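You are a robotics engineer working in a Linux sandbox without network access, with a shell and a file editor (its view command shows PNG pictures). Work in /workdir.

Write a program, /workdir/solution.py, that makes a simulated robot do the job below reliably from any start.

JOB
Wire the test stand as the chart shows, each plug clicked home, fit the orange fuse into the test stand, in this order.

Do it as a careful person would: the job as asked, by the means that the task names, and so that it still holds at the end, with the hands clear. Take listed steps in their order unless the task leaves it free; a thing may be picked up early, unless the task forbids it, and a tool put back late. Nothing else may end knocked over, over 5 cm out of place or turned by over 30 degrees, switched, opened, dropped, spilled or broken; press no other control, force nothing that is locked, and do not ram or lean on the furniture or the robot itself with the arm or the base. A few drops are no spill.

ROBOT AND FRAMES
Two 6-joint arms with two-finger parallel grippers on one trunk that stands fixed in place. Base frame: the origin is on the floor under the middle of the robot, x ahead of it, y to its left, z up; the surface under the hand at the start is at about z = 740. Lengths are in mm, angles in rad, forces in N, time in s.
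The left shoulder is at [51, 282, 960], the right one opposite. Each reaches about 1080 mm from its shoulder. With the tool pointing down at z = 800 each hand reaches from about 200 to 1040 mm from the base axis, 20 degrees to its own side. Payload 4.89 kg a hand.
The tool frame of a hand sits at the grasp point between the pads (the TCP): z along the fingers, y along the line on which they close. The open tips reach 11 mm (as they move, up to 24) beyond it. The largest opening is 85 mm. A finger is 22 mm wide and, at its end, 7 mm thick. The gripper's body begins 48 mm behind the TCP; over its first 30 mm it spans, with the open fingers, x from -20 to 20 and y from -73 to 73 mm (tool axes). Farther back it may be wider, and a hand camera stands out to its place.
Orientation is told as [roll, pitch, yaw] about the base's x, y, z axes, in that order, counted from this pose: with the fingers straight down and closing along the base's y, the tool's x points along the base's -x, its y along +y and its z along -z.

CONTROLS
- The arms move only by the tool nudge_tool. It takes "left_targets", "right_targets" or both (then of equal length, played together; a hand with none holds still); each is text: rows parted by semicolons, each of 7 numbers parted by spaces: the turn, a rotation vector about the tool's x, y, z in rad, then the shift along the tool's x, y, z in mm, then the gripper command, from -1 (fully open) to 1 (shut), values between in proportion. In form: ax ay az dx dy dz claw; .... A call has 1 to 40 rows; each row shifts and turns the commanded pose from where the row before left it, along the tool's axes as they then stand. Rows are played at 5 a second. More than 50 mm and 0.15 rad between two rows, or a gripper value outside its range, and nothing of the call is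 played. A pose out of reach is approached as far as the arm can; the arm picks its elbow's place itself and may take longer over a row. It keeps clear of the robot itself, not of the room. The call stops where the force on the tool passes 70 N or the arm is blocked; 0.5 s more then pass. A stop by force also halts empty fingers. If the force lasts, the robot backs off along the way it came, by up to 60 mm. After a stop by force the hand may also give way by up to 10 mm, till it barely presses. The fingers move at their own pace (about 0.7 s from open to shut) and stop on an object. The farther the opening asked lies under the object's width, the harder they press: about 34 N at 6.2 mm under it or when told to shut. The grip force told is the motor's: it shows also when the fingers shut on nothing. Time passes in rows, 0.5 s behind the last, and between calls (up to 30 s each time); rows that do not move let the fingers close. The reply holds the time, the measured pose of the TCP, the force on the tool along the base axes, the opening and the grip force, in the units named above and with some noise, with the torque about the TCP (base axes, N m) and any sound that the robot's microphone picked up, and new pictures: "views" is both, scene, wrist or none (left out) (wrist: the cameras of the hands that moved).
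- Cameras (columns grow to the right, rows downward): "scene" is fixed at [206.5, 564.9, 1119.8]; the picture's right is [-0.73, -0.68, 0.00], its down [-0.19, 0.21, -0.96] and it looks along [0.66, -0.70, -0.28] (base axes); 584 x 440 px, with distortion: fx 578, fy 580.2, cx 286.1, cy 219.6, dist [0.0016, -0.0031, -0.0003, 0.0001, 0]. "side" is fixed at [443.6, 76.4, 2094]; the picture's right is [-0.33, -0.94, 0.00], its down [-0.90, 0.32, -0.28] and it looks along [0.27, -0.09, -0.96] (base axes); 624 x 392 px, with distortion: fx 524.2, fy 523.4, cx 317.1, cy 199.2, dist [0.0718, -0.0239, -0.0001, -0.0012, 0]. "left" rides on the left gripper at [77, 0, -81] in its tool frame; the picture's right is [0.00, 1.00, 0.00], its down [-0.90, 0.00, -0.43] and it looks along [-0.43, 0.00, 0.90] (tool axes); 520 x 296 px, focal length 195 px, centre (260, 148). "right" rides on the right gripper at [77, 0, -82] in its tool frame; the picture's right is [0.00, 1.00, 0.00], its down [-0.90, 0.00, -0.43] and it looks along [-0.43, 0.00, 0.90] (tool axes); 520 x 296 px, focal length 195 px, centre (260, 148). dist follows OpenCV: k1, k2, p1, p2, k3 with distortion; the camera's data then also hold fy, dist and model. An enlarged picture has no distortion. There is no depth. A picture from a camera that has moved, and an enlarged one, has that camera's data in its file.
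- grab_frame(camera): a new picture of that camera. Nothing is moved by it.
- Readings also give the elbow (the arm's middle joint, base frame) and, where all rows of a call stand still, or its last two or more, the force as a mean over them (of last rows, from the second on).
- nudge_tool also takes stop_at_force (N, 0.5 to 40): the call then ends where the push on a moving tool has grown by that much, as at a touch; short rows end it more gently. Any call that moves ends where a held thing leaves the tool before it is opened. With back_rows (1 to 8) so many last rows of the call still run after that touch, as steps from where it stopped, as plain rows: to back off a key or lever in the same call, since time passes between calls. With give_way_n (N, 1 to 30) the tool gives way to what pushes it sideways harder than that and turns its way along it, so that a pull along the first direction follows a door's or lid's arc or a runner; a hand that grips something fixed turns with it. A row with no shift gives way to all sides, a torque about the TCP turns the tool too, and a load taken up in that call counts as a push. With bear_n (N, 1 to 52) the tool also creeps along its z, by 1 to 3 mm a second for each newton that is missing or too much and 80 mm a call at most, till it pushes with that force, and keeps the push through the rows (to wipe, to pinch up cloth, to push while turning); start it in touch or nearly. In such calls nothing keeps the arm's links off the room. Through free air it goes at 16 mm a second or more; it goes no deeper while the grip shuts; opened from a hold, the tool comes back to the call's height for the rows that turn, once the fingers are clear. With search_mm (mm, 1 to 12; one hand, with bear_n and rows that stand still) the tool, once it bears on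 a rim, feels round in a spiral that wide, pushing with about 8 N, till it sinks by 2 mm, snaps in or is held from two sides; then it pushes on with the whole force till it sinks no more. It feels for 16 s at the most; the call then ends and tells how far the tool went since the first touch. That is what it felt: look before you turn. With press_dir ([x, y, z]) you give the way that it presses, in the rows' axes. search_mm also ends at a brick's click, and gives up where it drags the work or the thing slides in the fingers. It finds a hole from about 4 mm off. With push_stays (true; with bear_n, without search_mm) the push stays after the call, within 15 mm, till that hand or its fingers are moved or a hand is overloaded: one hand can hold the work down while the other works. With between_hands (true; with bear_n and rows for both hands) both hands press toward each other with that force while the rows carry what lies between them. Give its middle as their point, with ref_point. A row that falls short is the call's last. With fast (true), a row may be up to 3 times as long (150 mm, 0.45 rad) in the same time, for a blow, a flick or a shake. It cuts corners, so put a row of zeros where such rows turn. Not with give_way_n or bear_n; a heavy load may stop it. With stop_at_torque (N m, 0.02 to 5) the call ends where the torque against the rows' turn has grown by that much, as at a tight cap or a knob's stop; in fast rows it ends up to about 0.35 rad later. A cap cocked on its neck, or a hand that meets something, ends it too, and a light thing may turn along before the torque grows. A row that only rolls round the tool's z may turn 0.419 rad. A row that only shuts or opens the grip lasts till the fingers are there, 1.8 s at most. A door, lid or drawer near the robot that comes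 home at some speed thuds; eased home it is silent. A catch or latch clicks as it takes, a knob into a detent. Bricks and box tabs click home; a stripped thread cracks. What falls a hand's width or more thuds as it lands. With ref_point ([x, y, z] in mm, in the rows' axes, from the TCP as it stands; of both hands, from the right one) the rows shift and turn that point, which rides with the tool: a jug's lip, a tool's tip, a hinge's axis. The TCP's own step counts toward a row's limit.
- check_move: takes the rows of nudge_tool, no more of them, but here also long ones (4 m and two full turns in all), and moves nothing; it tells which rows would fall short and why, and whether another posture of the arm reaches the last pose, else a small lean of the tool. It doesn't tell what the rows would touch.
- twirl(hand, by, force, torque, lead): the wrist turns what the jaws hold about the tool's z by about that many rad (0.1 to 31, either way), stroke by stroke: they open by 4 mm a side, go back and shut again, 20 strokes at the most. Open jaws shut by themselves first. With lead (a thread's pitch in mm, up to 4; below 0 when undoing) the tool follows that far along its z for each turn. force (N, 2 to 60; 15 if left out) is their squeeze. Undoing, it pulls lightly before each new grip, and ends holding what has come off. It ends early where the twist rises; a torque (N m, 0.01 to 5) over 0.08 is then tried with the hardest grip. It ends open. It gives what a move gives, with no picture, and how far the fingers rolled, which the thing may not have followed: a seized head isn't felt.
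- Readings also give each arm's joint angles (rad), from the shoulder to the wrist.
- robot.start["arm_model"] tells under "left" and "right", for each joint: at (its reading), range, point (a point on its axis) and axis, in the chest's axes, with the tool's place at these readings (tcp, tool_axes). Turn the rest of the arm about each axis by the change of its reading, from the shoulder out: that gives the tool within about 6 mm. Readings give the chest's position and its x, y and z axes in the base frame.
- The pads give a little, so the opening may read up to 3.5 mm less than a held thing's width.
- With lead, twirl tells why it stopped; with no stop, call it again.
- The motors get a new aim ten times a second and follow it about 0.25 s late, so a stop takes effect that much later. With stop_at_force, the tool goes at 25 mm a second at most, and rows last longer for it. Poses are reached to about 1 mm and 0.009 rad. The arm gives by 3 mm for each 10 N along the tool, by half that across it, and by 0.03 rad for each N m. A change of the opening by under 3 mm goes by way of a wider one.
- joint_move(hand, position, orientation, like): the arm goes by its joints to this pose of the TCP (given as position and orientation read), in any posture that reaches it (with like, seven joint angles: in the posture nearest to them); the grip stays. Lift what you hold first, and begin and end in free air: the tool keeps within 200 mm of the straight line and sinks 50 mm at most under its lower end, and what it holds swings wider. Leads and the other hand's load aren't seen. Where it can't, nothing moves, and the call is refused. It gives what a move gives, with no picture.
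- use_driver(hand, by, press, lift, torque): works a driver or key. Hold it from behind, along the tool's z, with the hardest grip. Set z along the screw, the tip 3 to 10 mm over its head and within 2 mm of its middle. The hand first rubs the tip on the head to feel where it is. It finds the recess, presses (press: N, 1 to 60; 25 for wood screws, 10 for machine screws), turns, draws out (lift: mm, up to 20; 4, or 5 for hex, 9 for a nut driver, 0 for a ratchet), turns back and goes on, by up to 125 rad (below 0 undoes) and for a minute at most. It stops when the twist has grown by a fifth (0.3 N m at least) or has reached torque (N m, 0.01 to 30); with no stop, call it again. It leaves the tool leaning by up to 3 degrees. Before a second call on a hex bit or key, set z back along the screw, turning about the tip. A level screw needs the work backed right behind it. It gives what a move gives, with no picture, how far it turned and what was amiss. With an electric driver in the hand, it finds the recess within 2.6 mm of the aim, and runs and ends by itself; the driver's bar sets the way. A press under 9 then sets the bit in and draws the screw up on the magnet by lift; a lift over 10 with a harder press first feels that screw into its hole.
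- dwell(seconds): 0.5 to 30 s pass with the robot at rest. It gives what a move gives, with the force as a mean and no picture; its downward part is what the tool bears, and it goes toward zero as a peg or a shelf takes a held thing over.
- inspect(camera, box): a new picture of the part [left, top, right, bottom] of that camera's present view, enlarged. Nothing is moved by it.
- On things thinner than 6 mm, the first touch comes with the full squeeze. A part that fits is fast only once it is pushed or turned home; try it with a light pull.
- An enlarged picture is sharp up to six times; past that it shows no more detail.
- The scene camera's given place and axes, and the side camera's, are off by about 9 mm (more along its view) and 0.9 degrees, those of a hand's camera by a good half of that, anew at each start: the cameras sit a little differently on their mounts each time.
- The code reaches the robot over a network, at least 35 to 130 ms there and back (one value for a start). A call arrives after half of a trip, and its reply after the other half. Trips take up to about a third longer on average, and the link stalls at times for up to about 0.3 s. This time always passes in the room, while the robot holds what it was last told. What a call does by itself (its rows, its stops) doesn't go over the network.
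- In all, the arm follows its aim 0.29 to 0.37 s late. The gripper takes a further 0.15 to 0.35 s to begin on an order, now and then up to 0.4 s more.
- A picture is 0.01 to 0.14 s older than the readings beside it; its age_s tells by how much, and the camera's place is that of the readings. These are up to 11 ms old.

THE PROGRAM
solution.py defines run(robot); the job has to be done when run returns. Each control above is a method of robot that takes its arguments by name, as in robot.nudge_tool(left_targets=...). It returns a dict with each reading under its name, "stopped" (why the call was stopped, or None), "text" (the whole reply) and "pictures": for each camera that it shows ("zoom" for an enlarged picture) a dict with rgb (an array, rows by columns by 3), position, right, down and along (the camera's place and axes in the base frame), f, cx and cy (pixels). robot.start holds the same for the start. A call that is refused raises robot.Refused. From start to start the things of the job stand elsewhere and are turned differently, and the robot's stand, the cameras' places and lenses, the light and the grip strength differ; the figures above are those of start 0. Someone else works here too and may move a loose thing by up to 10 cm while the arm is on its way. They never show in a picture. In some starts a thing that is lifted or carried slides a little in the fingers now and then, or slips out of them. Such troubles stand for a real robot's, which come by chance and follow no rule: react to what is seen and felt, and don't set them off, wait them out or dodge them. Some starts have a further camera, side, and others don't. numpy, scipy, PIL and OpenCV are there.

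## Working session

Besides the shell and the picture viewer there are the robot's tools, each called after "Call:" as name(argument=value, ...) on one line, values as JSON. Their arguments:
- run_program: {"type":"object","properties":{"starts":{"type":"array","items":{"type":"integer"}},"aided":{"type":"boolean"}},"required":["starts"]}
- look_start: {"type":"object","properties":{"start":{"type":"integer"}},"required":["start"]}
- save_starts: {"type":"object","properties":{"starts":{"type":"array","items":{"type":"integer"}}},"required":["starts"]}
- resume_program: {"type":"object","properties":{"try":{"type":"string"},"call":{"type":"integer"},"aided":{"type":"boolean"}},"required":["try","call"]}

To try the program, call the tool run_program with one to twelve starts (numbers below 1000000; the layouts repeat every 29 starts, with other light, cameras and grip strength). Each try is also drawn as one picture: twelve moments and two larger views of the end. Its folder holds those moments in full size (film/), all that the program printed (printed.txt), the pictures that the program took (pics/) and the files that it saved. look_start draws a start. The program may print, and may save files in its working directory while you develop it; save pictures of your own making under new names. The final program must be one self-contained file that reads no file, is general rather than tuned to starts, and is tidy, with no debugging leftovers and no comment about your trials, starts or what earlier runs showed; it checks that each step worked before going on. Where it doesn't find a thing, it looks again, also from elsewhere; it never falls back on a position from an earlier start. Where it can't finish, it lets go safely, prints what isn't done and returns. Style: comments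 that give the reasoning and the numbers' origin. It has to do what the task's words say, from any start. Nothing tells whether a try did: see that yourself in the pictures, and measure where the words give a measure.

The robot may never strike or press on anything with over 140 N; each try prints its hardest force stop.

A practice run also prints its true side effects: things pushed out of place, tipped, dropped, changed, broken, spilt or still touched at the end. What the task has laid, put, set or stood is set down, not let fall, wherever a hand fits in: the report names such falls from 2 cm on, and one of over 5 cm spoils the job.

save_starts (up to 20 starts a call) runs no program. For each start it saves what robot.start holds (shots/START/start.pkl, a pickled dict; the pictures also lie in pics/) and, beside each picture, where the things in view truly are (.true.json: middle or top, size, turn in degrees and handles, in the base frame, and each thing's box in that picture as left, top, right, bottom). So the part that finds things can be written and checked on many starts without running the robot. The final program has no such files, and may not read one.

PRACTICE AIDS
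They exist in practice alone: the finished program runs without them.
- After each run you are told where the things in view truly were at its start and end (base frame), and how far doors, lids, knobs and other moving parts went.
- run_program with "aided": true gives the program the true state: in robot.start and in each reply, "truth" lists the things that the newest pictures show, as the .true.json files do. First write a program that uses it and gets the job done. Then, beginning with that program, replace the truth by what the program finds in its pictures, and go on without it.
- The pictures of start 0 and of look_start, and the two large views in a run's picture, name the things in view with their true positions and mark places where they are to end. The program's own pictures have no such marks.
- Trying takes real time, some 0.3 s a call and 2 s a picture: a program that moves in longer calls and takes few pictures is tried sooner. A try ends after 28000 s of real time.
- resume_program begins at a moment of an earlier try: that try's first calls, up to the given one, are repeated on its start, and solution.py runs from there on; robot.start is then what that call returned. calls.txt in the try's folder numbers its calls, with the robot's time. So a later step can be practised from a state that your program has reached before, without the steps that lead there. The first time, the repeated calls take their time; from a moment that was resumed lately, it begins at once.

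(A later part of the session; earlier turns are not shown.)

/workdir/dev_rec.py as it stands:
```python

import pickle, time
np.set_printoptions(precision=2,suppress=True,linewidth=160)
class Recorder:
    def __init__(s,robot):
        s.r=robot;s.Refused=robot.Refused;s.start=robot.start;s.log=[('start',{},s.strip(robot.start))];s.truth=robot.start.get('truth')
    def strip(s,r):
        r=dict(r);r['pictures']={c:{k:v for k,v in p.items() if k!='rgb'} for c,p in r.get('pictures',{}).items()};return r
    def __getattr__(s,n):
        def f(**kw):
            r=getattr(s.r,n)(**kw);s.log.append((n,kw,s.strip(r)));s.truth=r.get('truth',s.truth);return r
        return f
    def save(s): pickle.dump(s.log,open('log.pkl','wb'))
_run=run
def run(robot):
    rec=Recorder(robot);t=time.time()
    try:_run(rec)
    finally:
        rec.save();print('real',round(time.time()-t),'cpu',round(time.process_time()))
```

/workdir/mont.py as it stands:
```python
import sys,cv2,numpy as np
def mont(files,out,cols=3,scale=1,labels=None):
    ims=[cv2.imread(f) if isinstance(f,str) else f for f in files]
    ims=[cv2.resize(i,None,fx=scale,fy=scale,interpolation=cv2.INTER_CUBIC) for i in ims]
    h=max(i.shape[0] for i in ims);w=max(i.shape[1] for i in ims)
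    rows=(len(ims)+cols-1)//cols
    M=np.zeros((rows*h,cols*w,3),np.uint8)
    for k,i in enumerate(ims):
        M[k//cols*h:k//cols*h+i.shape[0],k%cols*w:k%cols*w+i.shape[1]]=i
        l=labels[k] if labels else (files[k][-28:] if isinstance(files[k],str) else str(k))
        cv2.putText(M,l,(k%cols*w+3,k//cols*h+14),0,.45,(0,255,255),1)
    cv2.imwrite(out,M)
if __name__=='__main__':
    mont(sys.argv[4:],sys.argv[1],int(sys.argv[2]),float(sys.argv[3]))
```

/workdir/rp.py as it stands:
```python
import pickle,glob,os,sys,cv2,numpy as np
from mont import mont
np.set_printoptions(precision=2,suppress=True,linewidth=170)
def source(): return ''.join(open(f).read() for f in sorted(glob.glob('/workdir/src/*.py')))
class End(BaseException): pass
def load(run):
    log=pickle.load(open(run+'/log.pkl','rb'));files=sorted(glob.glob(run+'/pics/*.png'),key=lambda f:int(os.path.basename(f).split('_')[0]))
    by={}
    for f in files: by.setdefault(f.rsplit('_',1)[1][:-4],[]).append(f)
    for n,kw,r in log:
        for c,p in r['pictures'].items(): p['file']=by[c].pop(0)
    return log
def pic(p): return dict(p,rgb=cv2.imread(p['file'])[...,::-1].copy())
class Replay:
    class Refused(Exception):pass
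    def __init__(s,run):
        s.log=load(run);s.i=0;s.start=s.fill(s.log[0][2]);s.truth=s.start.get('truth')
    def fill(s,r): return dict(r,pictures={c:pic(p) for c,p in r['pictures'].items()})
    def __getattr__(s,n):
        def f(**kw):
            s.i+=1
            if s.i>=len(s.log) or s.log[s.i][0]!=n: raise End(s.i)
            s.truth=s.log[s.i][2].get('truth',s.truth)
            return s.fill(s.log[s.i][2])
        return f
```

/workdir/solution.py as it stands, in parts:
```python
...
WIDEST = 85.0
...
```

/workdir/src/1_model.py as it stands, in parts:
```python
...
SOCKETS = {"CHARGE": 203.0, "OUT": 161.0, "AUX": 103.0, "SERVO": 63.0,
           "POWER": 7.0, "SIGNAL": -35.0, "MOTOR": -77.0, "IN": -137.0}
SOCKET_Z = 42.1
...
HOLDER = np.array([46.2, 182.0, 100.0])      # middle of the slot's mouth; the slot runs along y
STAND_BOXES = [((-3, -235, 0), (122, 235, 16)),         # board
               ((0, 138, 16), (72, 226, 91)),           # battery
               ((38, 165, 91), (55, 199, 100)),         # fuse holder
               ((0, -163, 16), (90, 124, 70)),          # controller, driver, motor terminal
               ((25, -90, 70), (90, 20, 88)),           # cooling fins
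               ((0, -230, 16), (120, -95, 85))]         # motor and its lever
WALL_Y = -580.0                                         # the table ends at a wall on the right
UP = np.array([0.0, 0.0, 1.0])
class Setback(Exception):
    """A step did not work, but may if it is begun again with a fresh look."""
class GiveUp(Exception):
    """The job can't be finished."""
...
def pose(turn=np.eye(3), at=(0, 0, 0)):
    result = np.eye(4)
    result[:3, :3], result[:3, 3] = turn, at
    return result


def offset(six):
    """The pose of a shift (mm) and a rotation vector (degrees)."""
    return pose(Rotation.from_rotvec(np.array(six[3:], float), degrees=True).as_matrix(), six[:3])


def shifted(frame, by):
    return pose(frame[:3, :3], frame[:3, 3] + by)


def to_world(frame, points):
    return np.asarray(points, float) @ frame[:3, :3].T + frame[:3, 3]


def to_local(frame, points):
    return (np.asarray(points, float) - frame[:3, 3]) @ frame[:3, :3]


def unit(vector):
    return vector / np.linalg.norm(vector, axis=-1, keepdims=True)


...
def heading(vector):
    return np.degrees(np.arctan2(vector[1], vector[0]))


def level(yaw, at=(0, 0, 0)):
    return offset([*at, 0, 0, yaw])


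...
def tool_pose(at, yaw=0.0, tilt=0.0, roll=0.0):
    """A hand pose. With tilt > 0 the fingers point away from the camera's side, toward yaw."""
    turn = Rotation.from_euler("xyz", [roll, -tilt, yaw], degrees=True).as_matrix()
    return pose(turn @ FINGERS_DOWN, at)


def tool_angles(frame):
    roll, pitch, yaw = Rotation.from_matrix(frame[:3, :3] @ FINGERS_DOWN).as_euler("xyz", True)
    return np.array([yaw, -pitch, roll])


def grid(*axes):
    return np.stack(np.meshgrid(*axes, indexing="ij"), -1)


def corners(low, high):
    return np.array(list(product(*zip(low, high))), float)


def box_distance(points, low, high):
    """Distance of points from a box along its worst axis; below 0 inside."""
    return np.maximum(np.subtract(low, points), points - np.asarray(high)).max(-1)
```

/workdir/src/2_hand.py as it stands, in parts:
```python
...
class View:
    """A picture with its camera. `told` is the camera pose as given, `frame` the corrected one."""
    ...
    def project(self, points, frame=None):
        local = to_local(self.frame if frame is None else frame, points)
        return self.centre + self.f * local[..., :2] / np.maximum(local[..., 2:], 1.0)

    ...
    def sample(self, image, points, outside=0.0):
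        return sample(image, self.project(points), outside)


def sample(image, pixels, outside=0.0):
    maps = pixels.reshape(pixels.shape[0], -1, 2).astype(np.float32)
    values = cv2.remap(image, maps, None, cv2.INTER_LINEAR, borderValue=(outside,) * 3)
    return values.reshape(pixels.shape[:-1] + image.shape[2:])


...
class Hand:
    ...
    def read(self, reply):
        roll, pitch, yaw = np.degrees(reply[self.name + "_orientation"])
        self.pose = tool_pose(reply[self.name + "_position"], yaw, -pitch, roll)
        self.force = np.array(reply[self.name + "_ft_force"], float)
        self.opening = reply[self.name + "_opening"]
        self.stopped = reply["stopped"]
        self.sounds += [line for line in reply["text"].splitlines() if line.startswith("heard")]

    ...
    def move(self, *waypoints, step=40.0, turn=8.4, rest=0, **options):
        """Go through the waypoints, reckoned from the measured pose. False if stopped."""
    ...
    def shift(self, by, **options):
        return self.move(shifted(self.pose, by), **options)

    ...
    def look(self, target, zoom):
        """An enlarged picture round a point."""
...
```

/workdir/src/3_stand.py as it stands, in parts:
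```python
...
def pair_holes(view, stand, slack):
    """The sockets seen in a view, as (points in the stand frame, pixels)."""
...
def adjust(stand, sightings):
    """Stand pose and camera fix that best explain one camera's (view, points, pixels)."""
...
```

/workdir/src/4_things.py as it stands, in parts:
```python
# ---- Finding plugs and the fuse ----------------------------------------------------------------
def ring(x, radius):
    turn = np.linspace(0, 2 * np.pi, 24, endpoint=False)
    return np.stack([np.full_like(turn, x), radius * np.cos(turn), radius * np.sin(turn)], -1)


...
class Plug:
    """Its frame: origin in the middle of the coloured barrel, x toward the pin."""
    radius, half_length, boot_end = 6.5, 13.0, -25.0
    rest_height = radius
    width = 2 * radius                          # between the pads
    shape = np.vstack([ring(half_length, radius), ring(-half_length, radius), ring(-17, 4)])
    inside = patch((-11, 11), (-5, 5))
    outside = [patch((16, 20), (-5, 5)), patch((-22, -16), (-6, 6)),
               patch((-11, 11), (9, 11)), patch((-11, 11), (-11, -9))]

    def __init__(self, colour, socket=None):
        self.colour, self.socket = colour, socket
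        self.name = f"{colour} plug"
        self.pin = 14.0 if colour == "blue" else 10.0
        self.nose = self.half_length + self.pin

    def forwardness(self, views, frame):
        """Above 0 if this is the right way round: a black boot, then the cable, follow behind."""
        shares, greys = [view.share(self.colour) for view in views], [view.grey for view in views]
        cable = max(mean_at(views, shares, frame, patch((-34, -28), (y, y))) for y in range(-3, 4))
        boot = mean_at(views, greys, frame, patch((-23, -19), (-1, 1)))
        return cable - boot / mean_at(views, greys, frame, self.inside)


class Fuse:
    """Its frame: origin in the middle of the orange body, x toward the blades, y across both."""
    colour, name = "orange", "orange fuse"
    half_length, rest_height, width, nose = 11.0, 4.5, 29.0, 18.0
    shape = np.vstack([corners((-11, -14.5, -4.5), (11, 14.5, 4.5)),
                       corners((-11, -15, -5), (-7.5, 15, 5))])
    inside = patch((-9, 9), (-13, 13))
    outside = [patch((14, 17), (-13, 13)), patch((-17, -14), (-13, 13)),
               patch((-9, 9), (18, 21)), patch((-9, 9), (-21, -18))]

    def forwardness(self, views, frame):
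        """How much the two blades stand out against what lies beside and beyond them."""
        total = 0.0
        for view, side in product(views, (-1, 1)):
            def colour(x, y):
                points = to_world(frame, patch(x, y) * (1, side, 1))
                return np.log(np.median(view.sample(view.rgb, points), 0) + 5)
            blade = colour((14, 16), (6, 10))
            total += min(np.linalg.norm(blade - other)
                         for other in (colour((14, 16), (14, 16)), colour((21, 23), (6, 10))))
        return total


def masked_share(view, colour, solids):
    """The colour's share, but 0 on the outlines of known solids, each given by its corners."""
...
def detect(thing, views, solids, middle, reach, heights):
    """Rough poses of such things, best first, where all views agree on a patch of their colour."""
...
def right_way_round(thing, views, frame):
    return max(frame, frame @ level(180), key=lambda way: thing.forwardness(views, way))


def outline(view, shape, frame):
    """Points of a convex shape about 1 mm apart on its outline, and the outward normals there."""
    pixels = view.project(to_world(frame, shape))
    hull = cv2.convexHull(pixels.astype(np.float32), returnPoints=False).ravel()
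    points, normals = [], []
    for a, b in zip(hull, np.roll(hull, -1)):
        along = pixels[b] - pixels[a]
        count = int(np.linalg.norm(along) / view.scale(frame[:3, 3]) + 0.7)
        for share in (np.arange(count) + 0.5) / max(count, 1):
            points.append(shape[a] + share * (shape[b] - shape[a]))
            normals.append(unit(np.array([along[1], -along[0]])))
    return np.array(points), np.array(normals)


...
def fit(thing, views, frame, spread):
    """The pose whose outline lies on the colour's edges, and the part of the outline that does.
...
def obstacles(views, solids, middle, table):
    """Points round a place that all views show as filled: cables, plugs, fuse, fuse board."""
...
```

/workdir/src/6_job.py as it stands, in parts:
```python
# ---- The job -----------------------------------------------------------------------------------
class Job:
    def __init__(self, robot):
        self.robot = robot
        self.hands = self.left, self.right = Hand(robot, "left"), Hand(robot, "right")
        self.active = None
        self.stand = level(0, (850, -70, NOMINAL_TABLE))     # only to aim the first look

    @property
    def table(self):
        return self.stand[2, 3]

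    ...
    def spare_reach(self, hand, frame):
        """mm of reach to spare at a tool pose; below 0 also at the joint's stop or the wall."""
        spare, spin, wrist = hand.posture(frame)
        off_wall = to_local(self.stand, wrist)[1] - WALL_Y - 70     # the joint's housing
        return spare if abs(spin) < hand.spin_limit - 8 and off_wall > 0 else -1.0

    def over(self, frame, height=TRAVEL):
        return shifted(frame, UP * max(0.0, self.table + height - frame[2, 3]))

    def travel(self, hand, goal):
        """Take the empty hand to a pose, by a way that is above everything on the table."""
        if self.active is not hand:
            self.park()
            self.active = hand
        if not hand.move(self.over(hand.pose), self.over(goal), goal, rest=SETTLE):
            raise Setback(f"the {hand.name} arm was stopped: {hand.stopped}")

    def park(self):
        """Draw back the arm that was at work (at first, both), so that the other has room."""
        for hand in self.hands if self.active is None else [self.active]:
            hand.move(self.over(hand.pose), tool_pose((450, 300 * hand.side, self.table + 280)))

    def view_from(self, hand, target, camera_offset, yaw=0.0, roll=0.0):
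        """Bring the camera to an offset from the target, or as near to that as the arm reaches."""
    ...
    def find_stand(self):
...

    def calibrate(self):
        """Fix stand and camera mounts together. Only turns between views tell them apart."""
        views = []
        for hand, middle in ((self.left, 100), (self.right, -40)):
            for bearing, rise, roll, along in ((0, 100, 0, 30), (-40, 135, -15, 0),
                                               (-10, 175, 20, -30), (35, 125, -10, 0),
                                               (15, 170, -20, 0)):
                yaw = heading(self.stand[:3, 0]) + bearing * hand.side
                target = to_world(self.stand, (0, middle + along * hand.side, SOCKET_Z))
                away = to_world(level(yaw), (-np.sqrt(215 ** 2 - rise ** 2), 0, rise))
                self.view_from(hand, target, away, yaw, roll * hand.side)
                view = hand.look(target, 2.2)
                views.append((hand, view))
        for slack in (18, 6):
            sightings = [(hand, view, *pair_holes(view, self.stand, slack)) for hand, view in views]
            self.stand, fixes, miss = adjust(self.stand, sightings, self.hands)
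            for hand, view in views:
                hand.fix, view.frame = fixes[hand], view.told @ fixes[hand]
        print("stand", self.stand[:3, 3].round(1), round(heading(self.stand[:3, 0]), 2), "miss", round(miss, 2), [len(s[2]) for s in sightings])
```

View /workdir/v/m.png

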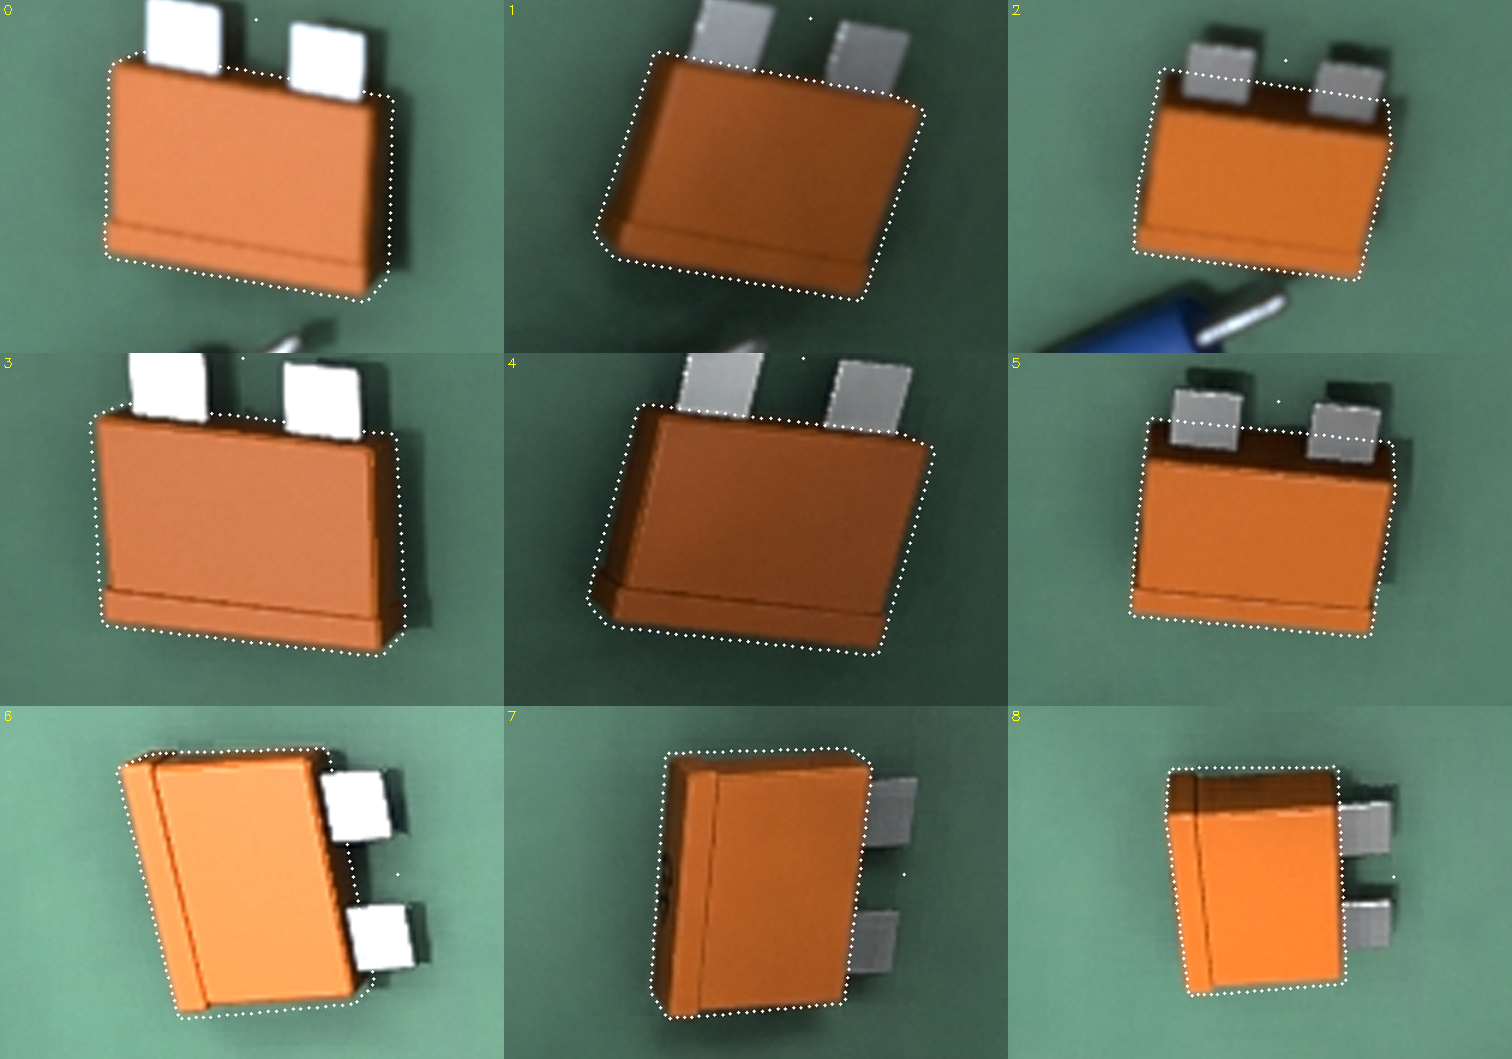

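```bash
cd /workdir && python3 - <<'E'
s=open('src/4_things.py').read()
s=s.replace('''    shape = np.vstack([ring(half_length, radius), ring(-half_length, radius), ring(-17, 4)])
''','''    shape = np.vstack([ring(half_length, radius), ring(-half_length, radius), ring(-16.6, 4.3)])
    rest_pitch = 0.0
    loose = (4, 4, 5, 0.01, 12, 10)             # a rough pose's errors; a plug's roll can't be seen
''')
s=s.replace('''    half_length, rest_height, width, nose = 11.0, 4.5, 29.0, 18.0
    shape = np.vstack([corners((-11, -14.5, -4.5), (11, 14.5, 4.5)),
                       corners((-11, -15, -5), (-7.5, 15, 5))])
''','''    half_length, rest_height, width, pin, nose = 11.0, 4.8, 29.0, 7.0, 18.0
    shape = np.vstack([corners((-10.8, -14.2, -4.2), (10.8, 14.2, 4.2)),
                       corners((-10.8, -14.7, -4.7), (-7.5, 14.7, 4.7))])
    rest_pitch = 1.6                            # the cap is thicker than the body
    loose = (4, 4, 5, 12, 12, 10)
''')
s=s.replace('''def outline(view''','''def measure(thing, views, frame, table):
    """The exact pose from a rough one and views from several sides, and how well it fits."""
    frame, _ = fit(thing, views, frame, thing.loose)
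    frame, quality = fit(thing, views, right_way_round(thing, views, frame), thing.loose)
    yaw, pitch, roll = Rotation.from_matrix(frame[:3, :3]).as_euler("ZYX", True)
    # Height and lean are seen to about 1 mm and 3 degrees; the table gives them far better.
    if frame[2, 3] < table + thing.rest_height + 2 and max(abs(pitch), abs(roll)) < 7:
        frame = lying(thing, (*frame[:2, 3], table), yaw)
        frame, quality = fit(thing, views, frame, ON_TABLE)
    return frame, quality


def lying(thing, spot, yaw):
    return level(yaw, spot + thing.rest_height * UP) @ offset([0, 0, 0, 0, thing.rest_pitch, 0])


def outline(view''')
s=s.replace('''def ring(x''','''ON_TABLE = (3, 3, 0.01, 0.01, 0.01, 8)          # a thing that lies can only slide and turn


def ring(x''')
open('src/4_things.py','w').write(s)
E
cat > src/5_grips.py <<'E'
# ---- Choosing a grip ---------------------------------------------------------------------------
HOVER = 60.0                 # from this far back the camera sees the thing past the fingers
Grip = namedtuple("Grip", "tool opening cost")      # tool: the tool's pose in the thing's frame
Plan = namedtuple("Plan", "score grip goal")        # goal: the pose that the thing is taken to


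def tip_length(opening):
    """The fingertips swing from 11 mm beyond the TCP when open to 24.2 mm when shut."""
    return 24.2 - 13.2 * (opening / WIDEST) ** 2.7


def hand_boxes(opening, tip):
    """Pads, knuckles, linkage, wrist and camera (with its way in), in the tool frame."""
    half = opening / 2
    return [((-11, -half - 7.5, -90), (11, half + 7.5, tip)),
            ((-11, -half - 15, -90), (11, half + 15, tip - 9)),
            ((-20, -half - 33, -90), (20, half + 33, tip - 38)),
            ((-45, -45, -330), (45, 45, -78)),
            ((45, -22, -120 - HOVER), (105, 22, -76))]


def edge_points(boxes, spacing=5.0):
    points = []
    for low, high in boxes:
        for a, b in combinations(corners(low, high), 2):
            if np.count_nonzero(a != b) == 1:
                points.append(np.linspace(a, b, int(np.linalg.norm(b - a) / spacing) + 2))
    return np.vstack(points)


def make_grip(thing, tilt, along, dip, opening, cost, turn=0.0):
    """The fingertips' middle is `along` the thing, their lowest corner `dip` below its middle."""
    tips = tool_pose((along, 0, 11 * abs(np.sin(np.radians(tilt))) - dip), turn, tilt)
    return Grip(tips @ pose(at=(0, 0, -tip_length(thing.width))), opening, cost)


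def fitting_grips(thing):
    """Grips with which the thing can be pushed home. Costs are in mm of clearance."""
    if isinstance(thing, Plug):
        # Leaning back keeps the hand off the stand and gains reach, but shortens the hold.
        return [make_grip(thing, tilt, along, dip, opening,
                          0.1 * abs(tilt - 15) + 0.2 * abs(along + 1) + 0.2 * (26 - opening)
                          + 0.8 * (5.5 - dip))
                for tilt, along, dip, opening
                in product((5, 10, 15, 20, 25, 30), (-1, -4, -7), (5.5, 4), (26, 22, 18.5))]
    # The fuse lies flat and has to stand, so the hand leans one way to take it and the other
    # way to fit it. Its lowest corner stays near the cap, to keep the fingers above the holder.
    return [make_grip(thing, -tilt, corner + 11 * np.cos(np.radians(tilt)), 3.9, opening,
                      0.2 * abs(tilt - 42) + 0.2 * (44 - opening), 180)
            for tilt, corner, opening in product((38, 42, 46), (-5,), (44, 39, 35))]


def moving_grips(thing):
    """Grips that are only good for laying the thing somewhere else."""
    deepest = thing.rest_height - 1
    return [make_grip(thing, tilt, along, deepest - less, thing.width + gap,
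                      0.05 * abs(tilt) + 0.15 * abs(along) + less + 0.2 * (13 - gap), turn)
            for tilt, along, less, gap, turn
            in product((0, 15, -15, 28), (0, -6, 6, -12, 12), (0, 2, 4), (13, 6), (0, 180))]


E
python3 - <<'E'
s=open('/workdir/src/6_job.py').read()
i=s.index('    def calibrate(self):')
s=s[:i]+'''    def calibrate(self, hand):
        """Fix stand and camera mount together. Only turns between views tell them apart."""
        views = []
        for bearing, rise, roll, along in ((0, 100, 0, 30), (-40, 135, -15, 0), (-10, 175, 20, -30),
                                           (35, 125, -10, 0), (15, 170, -20, 0)):
            yaw = heading(self.stand[:3, 0]) + bearing * hand.side
            target = to_world(self.stand, (0, 30 + (70 + along) * hand.side, SOCKET_Z))
            away = to_world(level(yaw), (-np.sqrt(215 ** 2 - rise ** 2), 0, rise))
            self.view_from(hand, target, away, yaw, roll * hand.side)
            views.append(hand.look(target, 2.2))
        for slack in (18, 6):
            sightings = [(view, *pair_holes(view, self.stand, slack)) for view in views]
            if sum(len(points) for _, points, _ in sightings) < 12:
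                raise Setback("too few sockets were seen to calibrate the camera")
            self.stand, hand.fix, miss = adjust(self.stand, sightings)
            for view in views:
                view.frame = view.told @ hand.fix
        if miss > 1:
            raise Setback("the views of the sockets don't agree")

    def track_stand(self, hand, y):
        """See where the stand is now, with the arm that will work there: arms differ by 1 mm."""
        target = to_world(self.stand, (0, y, SOCKET_Z))
        yaw = heading(self.stand[:3, 0])
        self.view_from(hand, target, to_world(level(yaw), (-190, 0, 150)), yaw)
        view = hand.look(target, 1.8)
        points, pixels = pair_holes(view, self.stand, 8)
        if len(points) < 2:
            self.find_stand()
            raise Setback("the stand was not where it had been")
        x = least_squares(lambda x: np.r_[
            (view.project(to_world(self.stand @ level(x[2], (*x[:2], 0)), points)) - pixels).ravel(),
            x * (0.05, 0.05, 0.3)], np.zeros(3), loss="soft_l1", f_scale=0.5).x
        debug("track", hand.name, len(points), x)
        self.stand = self.stand @ level(x[2], (*x[:2], 0))

    # -- What is in the way --
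    def boxes(self):
        """Stand and fitted plugs, in the stand frame."""
        return STAND_BOXES + [((-40, SOCKETS[name] - 8, SOCKET_Z - 8),
                               (0, SOCKETS[name] + 8, SOCKET_Z + 8)) for name in self.filled]

    def solids(self):
        return [to_world(self.stand, corners(*box)) for box in self.boxes()]

    def clearance(self, thing, tool, opening, loose=None):
        """The hand's least distance from stand, chart and loose points; below 0 in the table."""
        boxes = hand_boxes(opening, tip_length(thing.width))
        fixed = self.boxes() + CHART_BOXES
        points = to_local(self.stand, to_world(tool, edge_points(boxes)))
        if points[:, 2].min() < 0.4:
            return -np.inf
        others = to_world(self.stand, np.vstack([corners(*box) for box in fixed]))
        others = to_local(tool, others if loose is None else np.vstack([others, loose]))
        # The fixed things are hard, so they get 1.5 mm more room than a cable.
        return min(min(box_distance(points, *box).min() for box in fixed) - 1.5,
                   min(box_distance(others, *box).min() for box in boxes))

    def plan(self, hand, thing, frame, grips, goals, loose=None):
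        """The best grip and goal that are in reach and clear at both ends, or None."""
        best = None
        for grip in sorted(grips, key=lambda grip: grip.cost):
            if best is not None and best.score >= ROOMY - grip.cost:
                break
            tool = frame @ grip.tool
            reach = min(self.spare_reach(hand, tool), self.spare_reach(hand, self.over(tool)))
            if reach < 8:
                continue
            room = min(self.clearance(thing, tool, grip.opening, loose), ROOMY)
            for rank, goal in enumerate(goals if room > 0 else []):
                end = goal @ grip.tool
                spare = min(reach, self.spare_reach(hand, end), 30)
                score = room - grip.cost - 0.1 * (30 - spare) - 0.1 * rank
                if (spare >= 8 and (best is None or score > best.score)
                        and self.clearance(thing, end, thing.width + LET_GO) > 0):
                    best = Plan(score, grip, goal)
        return best

    def home(self, thing):
        """The thing's pose when it is fitted."""
        if isinstance(thing, Plug):
            return self.stand @ pose(at=(-thing.half_length, SOCKETS[thing.socket], SOCKET_Z))
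        return self.stand @ offset([*(HOLDER + thing.half_length * UP), 0, -90, 0]) @ level(180)

    def able_hands(self, thing, frame):
        """The hands that could fit the thing from this pose if nothing loose were near."""
        plans = {hand: self.plan(hand, thing, frame, fitting_grips(thing), [self.home(thing)])
                 for hand in self.hands}
        return sorted((hand for hand in self.hands if plans[hand]),
                      key=lambda hand: -plans[hand].score - 0.5 * (hand is self.active))

    def nearer_hand(self, point):
        return min(self.hands, key=lambda hand: np.linalg.norm(hand.base - point)
                   - 60 * (hand is self.active))

    # -- Looking for things --
    def survey(self, spot, side_step=0.0):
        """A view from above of 500 x 280 mm of the table."""
        hand = self.nearer_hand(spot)
        self.view_from(hand, spot, (-80, side_step, 320))
        return hand.look(spot, 1.7)

    def find(self, thing):
        """Rough poses of loose things of this kind: looks where one was last, then all over."""
        spots = [to_world(self.stand, (x, y, 0)) for x, y in SURVEY_SPOTS]
        if thing.colour in self.last_seen:
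            spots.insert(0, self.last_seen[thing.colour] * (1, 1, 0) + self.table * UP)
        for side_step, spot in product((0, 130, -130), spots):
            view = self.survey(spot, side_step)
            found = self.spot_in(view, thing, spot)
            if found:
                return found
        raise GiveUp(f"no loose {thing.name} was found")

    def spot_in(self, view, thing, spot):
        found = detect(thing, [view], self.solids(), spot, (170, 280),
                       [self.table + thing.rest_height])
        if found:
            self.last_seen[thing.colour] = np.mean([frame[:3, 3] for frame in found], axis=0)
        return found

    def examine(self, hand, thing, rough):
        """The thing's exact pose and the loose points round it, from three close views."""
        middle = rough[:3, 3]
        x, y, _ = to_local(self.stand, middle)
        aside = 60 * np.sign(y) * (x > -10)         # beside the stand, look past it
        views = []
        for back, side in ((50, 75), (150, 0), (50, -75)):
            self.view_from(hand, middle, (-back, side + aside, 210))
            views.append(hand.look(middle, 2.4))
        heights = self.table + thing.rest_height + np.array([0, 5, 10, 16, 24, 33])
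        found = detect(thing, views, self.solids(), middle, (55, 55), heights)
        if not found:
            raise Setback(f"the {thing.name} is no longer where it was seen")
        frame = min(found, key=lambda frame: np.linalg.norm(frame[:2, 3] - middle[:2]))
        frame, quality = measure(thing, views, frame, self.table)
        debug("examine", thing.name, self.tell(frame), round(quality, 2), self.error(thing, frame))
        if quality < 0.45:
            raise Setback(f"the {thing.name} was not seen clearly")
        points = obstacles(views, self.solids(), frame[:3, 3], self.table)
        return frame, points[~thing.owns(to_local(frame, points))]

    def tell(self, frame):
        local = np.linalg.inv(self.stand) @ frame
        return local[:3, 3].round(1), Rotation.from_matrix(local[:3, :3]).as_euler("ZYX", True).round(1)

    def error(self, thing, frame):
        truth = [t["centre"] for t in self.robot.truth or [] if t["name"].startswith(thing.colour) and "lead" not in t["name"]]
        centre = to_world(frame, ((thing.nose + (-25 if isinstance(thing, Plug) else -11)) / 2, 0, 0))
        return min((centre - t for t in truth), key=np.linalg.norm).round(1) if truth else None

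    # -- Handling --
    def take(self, hand, thing, frame, grip):
        """Grip the thing, after a last look in case it has been moved meanwhile."""
        hand.width = grip.opening
        back = pose(at=(0, 0, -HOVER))
        self.travel(hand, frame @ grip.tool @ back)
        seen, quality = fit(thing, [hand.look(frame[:3, 3], 3.5)], frame, ON_TABLE)
        debug("hover", self.tell(seen), round(quality, 2))
        if quality < 0.45 or np.linalg.norm(seen[:3, 3] - frame[:3, 3]) > 3:
            raise Setback(f"the {thing.name} has moved")
        tool = seen @ grip.tool
        hand.move(tool @ pose(at=(0, 0, -12)), step=20)
        hand.move(tool, step=3, stop_at_force=5, rest=1)
        debug("down", to_local(tool, hand.pose[:3, 3]), hand.stopped, hand.force)
        if np.linalg.norm(hand.pose[:3, 3] - tool[:3, 3]) > 3:
            hand.move(tool @ back)
            raise Setback(f"the fingers met something beside the {thing.name}")
        hand.grip(0)
        debug("grip", hand.opening, hand.force)
        if abs(hand.opening - thing.width) > 3:
            self.let_go(hand, grip.opening)
            raise Setback(f"the fingers did not close on the {thing.name} alone")
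        # The pads have centred the thing and squared it to themselves.
        held = np.linalg.inv(hand.pose) @ seen
        across = np.array([0.0, np.sign(held[1, 1]), 0.0])
        ahead = unit(held[:3, 0] * (1, 0, 1))
        self.load = Load(hand, thing, pose(np.array([ahead, across, np.cross(ahead, across)]).T,
                                           held[:3, 3] * (1, 0, 1)))
        self.check_hold("grip")

    def check_hold(self, label):
        hand, thing, held = self.load
        frame = hand.pose @ held
        view = hand.look(frame[:3, 3], 5)
        debug("hold", label, hand.opening, self.error(thing, frame))

    def let_go(self, hand, opening):
        self.load = None
        hand.grip(opening)
        hand.move(hand.pose @ pose(at=(0, 0, -HOVER)), step=20)

    def bring(self, *frames, **options):
        """Move what is held through these poses. False if stopped by force."""
        hand, thing, held = self.load
        arrived = hand.move(*(frame @ np.linalg.inv(held) for frame in frames), **options)
        if hand.opening < thing.width - 4 or (hand.stopped and "force" not in hand.stopped):
            debug("stopped", hand.stopped, hand.opening)
            self.last_seen[thing.colour] = hand.pose[:3, 3]
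            self.load = None
            raise Setback(f"the {thing.name} slipped out of the fingers")
        return arrived

    def carry(self, goal, height):
        """Lift the load clear, draw it off the stand's face and take it over the goal."""
        hand, _, held = self.load
        start = hand.pose @ pose(at=(0, 0, -20)) @ held
        x, y, _ = to_local(self.stand, start[:3, 3])
        off_face = self.stand[:3, 0] * min(0, -45 - x) * (height < 100)
        way = [start, self.over(shifted(start, off_face), height), self.over(goal, height)]
        if not self.bring(*way, step=20, turn=6, rest=2):
            raise Setback("the load caught on something")

    def set_down(self, goal):
        """Lower the load till it touches, and let go."""
        hand, thing, _ = self.load
        self.bring(shifted(goal, 25 * UP), step=15)
        self.bring(shifted(goal, -2 * UP), step=2, stop_at_force=3)
        self.last_seen[thing.colour] = goal[:3, 3]
        self.let_go(hand, thing.width + LET_GO)

    def push_home(self):
        """Push the load in till it snaps, and try it with a light pull."""
        hand, thing, held = self.load
        home = self.home(thing)

        def at(depth):
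            return home @ pose(at=(depth, 0, 0))

        def state():
            return to_local(home, (hand.pose @ held)[:3, 3]), hand.force @ home[:3, :3], hand.stopped, hand.sounds

        self.carry(at(-thing.pin - 14), CARRY if isinstance(thing, Plug) else 150)
        self.bring(at(-thing.pin - 14), step=15, rest=2)
        self.check_hold("before")
        self.robot.inspect(camera="scene", box=self.scene_box(home[:3, 3]))
        self.bring(at(-thing.pin - 3), step=5, rest=2)
        debug("ready", *state())
        hand.sounds.clear()
        self.bring(at(4), step=1.5, stop_at_force=14)
        debug("pushed", *state())
        self.check_hold("in")
        pressed = -hand.force @ home[:3, 0]
        hand.shift(-home[:3, 0] * (0.3 * pressed + 1.2), step=1, rest=3)
        debug("pulled", *state())
        fast = hand.force @ home[:3, 0] > 1.5
        hand.shift(home[:3, 0] * 1.5, step=1)
        debug("back", *state())
        if not fast:
            self.bring(at(-thing.pin - 14), step=5)
            raise Setback(f"the {thing.name} did not go home")
        self.let_go(hand, thing.width + LET_GO)

    def scene_box(self, point):
        view = View(self.robot.start["pictures"]["scene"])
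        u, v = view.project(point)
        u, v = np.clip(u, 60, view.rgb.shape[1] - 60), np.clip(v, 45, view.rgb.shape[0] - 45)
        return [int(u - 58), int(v - 44), int(u + 58), int(v + 44)]

    def free_places(self, thing, wanted):
        """Poses on bare table near a wanted spot from which the thing could be fitted."""
        view = self.survey(wanted)
        cells = grid(wanted[0] + np.arange(-150, 150.0), wanted[1] + np.arange(-220, 220.0),
                     [self.table])[:, :, 0]
        bare = view.sample(masked_share(view, "table", self.solids()), cells) > 0.4
        room = cv2.distanceTransform(np.pad(bare, 1).astype(np.uint8), cv2.DIST_L2, 5)[1:-1, 1:-1]
        cells, room = cells[::15, ::15].reshape(-1, 3), room[::15, ::15].ravel()
        order = np.argsort(np.linalg.norm(cells - wanted, axis=1) - 5 * np.minimum(room, 55))
        places = [lying(thing, cells[i], heading(self.stand[:3, 0]) + yaw)
                  for i in order[:4] for yaw in thing.handy_yaws]
        return [place for place in places if self.able_hands(thing, place)]

    def set_aside(self, thing, rough):
        """Lay the thing where it is free to be gripped for fitting."""
        if isinstance(thing, Plug):
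            y = (SOCKETS[thing.socket] + to_local(self.stand, rough[:3, 3])[1]) / 2
            wanted = (-130, y, 0)
        else:
            wanted = FUSE_SPOT
        places = self.free_places(thing, to_world(self.stand, wanted))
        first = self.nearer_hand(rough[:3, 3])
        for hand in sorted(self.hands, key=lambda hand: hand is not first):
            frame, loose = self.examine(hand, thing, rough)
            flat = level(heading(frame[:3, 0]), frame[:3, 3])
            plan = self.plan(hand, thing, flat, moving_grips(thing), places, loose)
            if plan:
                debug("aside", hand.name, plan.score, tool_angles(plan.grip.tool), plan.grip.opening, self.tell(plan.goal))
                tool = np.linalg.inv(frame) @ flat @ plan.grip.tool
                self.take(hand, thing, frame, plan.grip._replace(tool=tool))
                self.load = self.load._replace(held=np.linalg.inv(plan.grip.tool))
                self.carry(plan.goal, CARRY if isinstance(thing, Plug) else 120)
                return self.set_down(plan.goal)
        raise Setback(f"the fingers have no room round the {thing.name}")

    def fit_from(self, thing, rough):
        """Fit the thing if it can be gripped for that as it lies; tell whether it could."""
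        for hand in self.able_hands(thing, rough):
            self.track_stand(hand, to_local(self.stand, self.home(thing)[:3, 3])[1])
            frame, loose = self.examine(hand, thing, rough)
            plan = self.plan(hand, thing, frame, fitting_grips(thing), [self.home(thing)], loose)
            if plan:
                debug("plan", hand.name, round(plan.score, 1), tool_angles(plan.grip.tool), plan.grip.tool[:3, 3], plan.grip.opening)
                self.take(hand, thing, frame, plan.grip)
                self.push_home()
                return True
        return False

    def put_load_down(self):
        """After a setback, lay what is still held on the table in front of the stand."""
        hand, thing, held = self.load
        frame = hand.pose @ held
        y = to_local(self.stand, frame[:3, 3])[1]
        spot, yaw = ((-110, y, 0), 0) if isinstance(thing, Plug) else (FUSE_SPOT, 180)
        goal = lying(thing, to_world(self.stand, spot), heading(self.stand[:3, 0]) + yaw)
        self.carry(goal, CARRY if isinstance(thing, Plug) else 150)
        self.set_down(goal)

    def persist(self, step, *arguments):
        """Repeat a step, each time from a fresh look, till it tells that it is done."""
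        for _ in range(ATTEMPTS):
            try:
                if self.load:
                    self.put_load_down()
                if step(*arguments):
                    return
            except Setback as setback:
                print(f"Setback: {setback}.")
        raise GiveUp("a step kept failing")

    # -- The steps --
    def get_bearings(self):
        self.find_stand()
        for hand in self.right, self.left:
            self.calibrate(hand)
        return True

    def clear_fuse(self):
        """Have the fuse lie out of the leads' way, so that none drags it off or buries it."""
        fuse = Fuse()
        rough = self.find(fuse)[0]
        x, y, _ = to_local(self.stand, rough[:3, 3])
        if x < 20 and y < 440:
            self.set_aside(fuse, rough)
        return True

    def plug_in(self, colour):
        """Put one more plug of a lead into its socket."""
        free = [name for name in WIRING[colour] if name not in self.filled]
        found = self.find(Plug(colour))[:len(free)]
        if len(found) == 2:
            # The left plug goes to the left socket, so that the lead is not twisted.
            ahead = found[0][:3, 0] + found[1][:3, 0]
            found.sort(key=lambda frame: -frame[:3, 3] @ np.cross(UP, ahead))
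        options = [(Plug(colour, socket), frame) for socket, frame in zip(free, found)]
        options.sort(key=lambda option: -np.linalg.norm(
            self.home(option[0])[:3, 3] - self.last_seen[colour]))
        debug("options", [(plug.socket, self.tell(frame)) for plug, frame in options])
        for plug, rough in options:
            if self.fit_from(plug, rough):
                self.filled.append(plug.socket)
                self.last_seen[colour] = (self.last_seen[colour] + self.home(plug)[:3, 3]) / 2 - 50 * self.stand[:3, 0]
                return True
        self.set_aside(*options[0])
        return False

    def fit_fuse(self):
        fuse = Fuse()
        rough = self.find(fuse)[0]
        if self.fit_from(fuse, rough):
            return True
        self.set_aside(fuse, rough)
        return False

    def do(self):
        self.persist(self.get_bearings)
        self.persist(self.clear_fuse)
        for colour, sockets in WIRING.items():
            for _ in sockets:
                self.persist(self.plug_in, colour)
        self.persist(self.fit_fuse)
        self.park()


def debug(*things):
    print(*things)


def run(robot):
    try:
        Job(robot).do()
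    except GiveUp as reason:
        print(f"Not done: {reason}.")
'''
s=s.replace('''class Job:
''','''CARRY = 75.0                 # a carried plug's height: above the fitted ones, yet dragging little
LET_GO = 12.0                # opening beyond a thing's width to leave it; sockets are 42 apart
ROOMY = 6.0                  # more room than this round the fingers makes a grip no better
ATTEMPTS = 7
FUSE_SPOT = (-110, 490, 0)   # left of where the leads are dragged
SURVEY_SPOTS = [(-110, 300), (-110, -30), (-110, -330), (50, 400), (-110, 520), (50, -400)]
Load = namedtuple("Load", "hand thing held")        # held: the thing's pose in the tool frame


class Job:
''')
s=s.replace('''        self.stand = level(0, (850''','''        self.load = None
        self.filled = []                        # sockets that have their plug
        self.last_seen = {}
        self.stand = level(0, (850''')
open('/workdir/src/6_job.py','w').write(s)
s=open('/workdir/src/1_model.py').read()
s=s.replace('''WALL_Y =''','''CHART_BOXES = [((140, -300, 0), (400, 300, 100)), ((190, -300, 0), (400, 300, 290))]
WIRING = {"red": ("OUT", "POWER"), "blue": ("SERVO", "SIGNAL"), "yellow": ("MOTOR", "IN")}
WALL_Y =''')
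open('/workdir/src/1_model.py','w').write(s)
s=open('/workdir/src/4_things.py').read()
s=s.replace('''    def forwardness(self, views, frame):
        """Above 0''','''    def owns(self, points):
        """Which points (in its frame) are the plug itself, with the blur round it, or its cable."""
        x, y, z = np.moveaxis(points, -1, 0)
        return (x > -40) & (x < self.nose + 3) & (np.abs(y) < np.where(x < 16, 8.5, 5)) & (z < 22)

    def forwardness(self, views, frame):
        """Above 0''')
s=s.replace('''    def forwardness(self, views, frame):
        """How much''','''    def owns(self, points):
        """Which points (in its frame) are the fuse itself, with the blur round it."""
        return box_distance(points, (-13.5, -17, -6.5), (21, 17, 45)) < 0

    def forwardness(self, views, frame):
        """How much''')
s=s.replace('''    rest_pitch = 0.0
''','''    rest_pitch = 0.0
    handy_yaws = (0, 40, -40, 80, -80)          # to the stand, for laying it down
''')
s=s.replace('''    loose = (4, 4, 5, 12, 12, 10)
''','''    handy_yaws = (180, 135, -135, 90, -90, 45, -45)
    loose = (4, 4, 5, 12, 12, 10)
''')
open('/workdir/src/4_things.py','w').write(s)
E
cat > t7.py <<'E'
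from rp import *
import json,time
exec(source())
def debug(*a):pass
class Rb: pass
for i in range(29):
    r=Rb();r.start=pickle.load(open(f'/workdir/shots/{i}/start.pkl','rb'));J=Job(r)
    T={}
    for f in glob.glob(f'shots/{i}/pics/*.true.json'):
        j=json.load(open(f))
        for t in (j if isinstance(j,list) else j['things']): T[(t['name'],tuple(t['centre']))]=t
    T=list(T.values());st=[t for t in T if t['name']=='test stand'][0]
    yaw=st['yaw']+90;J.stand=level(yaw,(*st['centre'][:2],740))@pose(at=(-61,0,0))
    if i==0: print(J.home(Fuse()),tool_angles(J.home(Fuse())@fitting_grips(Fuse())[0].tool))
    out=f'{i} {J.stand[:2,3].round()} ';t0=time.time()
    for c in WIRING:
        P=sorted([np.array(t['centre']) for t in T if t['name']==c+' patch plug'],key=lambda p:p[0])
        if len(P)<2: out+=c+'?';continue
        h=heading(P[1]-P[0])+90
        for p,s in zip(P,WIRING[c]):
            th=Plug(c,s);out+=f' {s}:'+''.join(x.name[0] for x in J.able_hands(th,lying(th,(*p[:2],740),h)))
    th=Fuse();out+=' fuse:'+str([y for y in th.handy_yaws if J.able_hands(th,lying(th,to_world(J.stand,FUSE_SPOT),y+yaw))])
    print(out,round(time.time()-t0,1))
E
python3 t7.py
```

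```text
[[ -0.   -0.   -1.  901.2]
 [  0.   -1.    0.  106. ]
 [ -1.   -0.    0.  851. ]
 [  0.    0.    0.    1. ]] [-0. 52.  0.]
0 [855. -76.]  OUT:lr POWER:rl SERVO:lr SIGNAL:lr MOTOR:r IN: fuse:[180, 135, -135, 90, -90, 45, -45] 1.7
1 [835. -34.]  OUT:lr POWER: SERVO:lr SIGNAL:l MOTOR:r IN:r fuse:[180, 135, -135, 90, -90, 45, -45] 2.2
2 [842. -86.]  OUT:lr POWER:lr SERVO:lr SIGNAL:lr MOTOR:r IN:r fuse:[180, 135, -135, 90, -90, 45, -45] 0.5
3 [ 855. -162.]  OUT:rl POWER:r SERVO:lr SIGNAL: MOTOR:r IN:r fuse:[180, 135, -135, 90, -90, 45, -45] 1.0
4 [840. -33.]  OUT:lr POWER:lr SERVO:l SIGNAL:l MOTOR:r IN:r fuse:[180, 135, -135, 90, -90, 45, -45] 0.5
5 [843.  13.]  OUT:lr POWER:lr SERVO:l SIGNAL:l MOTOR:r IN: fuse:[135, -135, 90, -90, 45, -45] 1.1
6 [860. -77.]  OUT:rl POWER:r SERVO:lr SIGNAL:lr MOTOR:r IN:r fuse:[180, 135, -135, 90, -90, 45, -45] 0.7
7 [ 837. -148.]  OUT:lr POWER:rl SERVO:lr SIGNAL:rl MOTOR:r IN:r fuse:[180, 135, -135, 90, -90, 45, -45] 1.7
8 [ 881. -139.]  OUT:r POWER: SERVO:lr SIGNAL:l MOTOR:r IN:r fuse:[135, -135, 90, -90, 45, -45] 1.3
9 [846. -91.]  OUT:lr POWER:rl SERVO:l SIGNAL:l MOTOR:r IN:r fuse:[180, 135, -135, 90, -90, 45, -45] 0.4
10 [846. -81.]  OUT:lr POWER:lr SERVO:l SIGNAL:l MOTOR:r IN:r fuse:[180, 135, -135, 90, -90, 45, -45] 0.4
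11 [855. -84.]  OUT:lr POWER:lr SERVO:lr SIGNAL:l MOTOR:r IN: fuse:[180, 135, -135, 90, -90, 45, -45] 1.0
12 [ 887. -108.]  OUT:lr POWER: SERVO:lr SIGNAL: MOTOR:r IN:r fuse:[180, 135, -135, 90, -90, 45, -45] 1.6
13 [ 824. -107.]  OUT:rl POWER:r SERVO:lr SIGNAL:lr MOTOR:r IN:r fuse:[180, 135, -135, 90, -90, 45, -45] 1.4
14 [847. -93.]  OUT:lr POWER:lr SERVO:l SIGNAL:l MOTOR:r IN:r fuse:[180, 135, -135, 90, -90, 45, -45] 0.6
15 [852. -58.]  OUT:rl POWER: SERVO:lr SIGNAL:l MOTOR:r IN: fuse:[180, 135, -135, 90, -90, 45, -45] 2.2
16 [828. -95.]  OUT:lr POWER:lr SERVO:l SIGNAL:l MOTOR:r IN:r fuse:[180, 135, -135, 90, -90, 45, -45] 0.7
17 [ 829. -122.]  OUT:rl POWER:rl SERVO:lr SIGNAL:lr MOTOR:r IN: fuse:[180, 135, -135, 90, -90, 45, -45] 1.1
18 [ 849. -172.]  OUT:lr POWER:rl SERVO:lr SIGNAL:r MOTOR:r IN:r fuse:[180, 135, -135, 90, -90, 45, -45] 1.2
19 [ 852. -133.]  OUT:rl POWER: SERVO:lr SIGNAL:rl MOTOR:r IN:r fuse:[180, 135, -135, 90, -90, 45, -45] 1.8
20 [832. -86.]  OUT:lr POWER:r SERVO:lr SIGNAL:lr MOTOR:r IN:r fuse:[180, 135, -135, 90, -90, 45, -45] 0.5
21 [839. -30.]  OUT:lr POWER: SERVO:lr SIGNAL:lr MOTOR:r IN:r fuse:[180, 135, -135, 90, -90, 45, -45] 1.7
22 [ 849. -141.]  OUT:lr POWER:rl SERVO:lr SIGNAL:rl MOTOR:r IN:r fuse:[180, 135, -135, 90, -90, 45, -45] 0.6
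23 [843. -78.]  OUT:lr POWER:lr SERVO:lr SIGNAL:l MOTOR:r IN:r fuse:[180, 135, -135, 90, -90, 45, -45] 0.8
24 [854. -48.]  OUT:rl POWER:rl SERVO:l SIGNAL:l MOTOR:r IN:r fuse:[180, 135, -135, 90, -90, 45, -45] 0.6
25 [843. -83.]  OUT:lr POWER:rl SERVO:lr SIGNAL:lr MOTOR:r IN:r fuse:[180, 135, -135, 90, -90, 45, -45] 2.3
26 [839. -59.]  OUT:rl POWER:rl SERVO:lr SIGNAL:l MOTOR:r IN:r fuse:[180, 135, -135, 90, -90, 45, -45] 1.4
27 [839. -27.]  OUT:rl POWER:r SERVO:lr SIGNAL:lr MOTOR:r IN:r fuse:[180, 135, -135, 90, -90, 45, -45] 1.1
28 [824.  15.]  OUT:lr POWER:lr SERVO:l SIGNAL:l MOTOR:r IN:r fuse:[180, 135, -135, 90, -90, 45, -45] 1.8
```

```bash
cd /workdir && cat > build.sh <<'E'
#!/bin/bash
cd /workdir; cat src/*.py dev_rec.py > solution.py
E
chmod +x build.sh; ./build.sh
```

```text
(no output)
```

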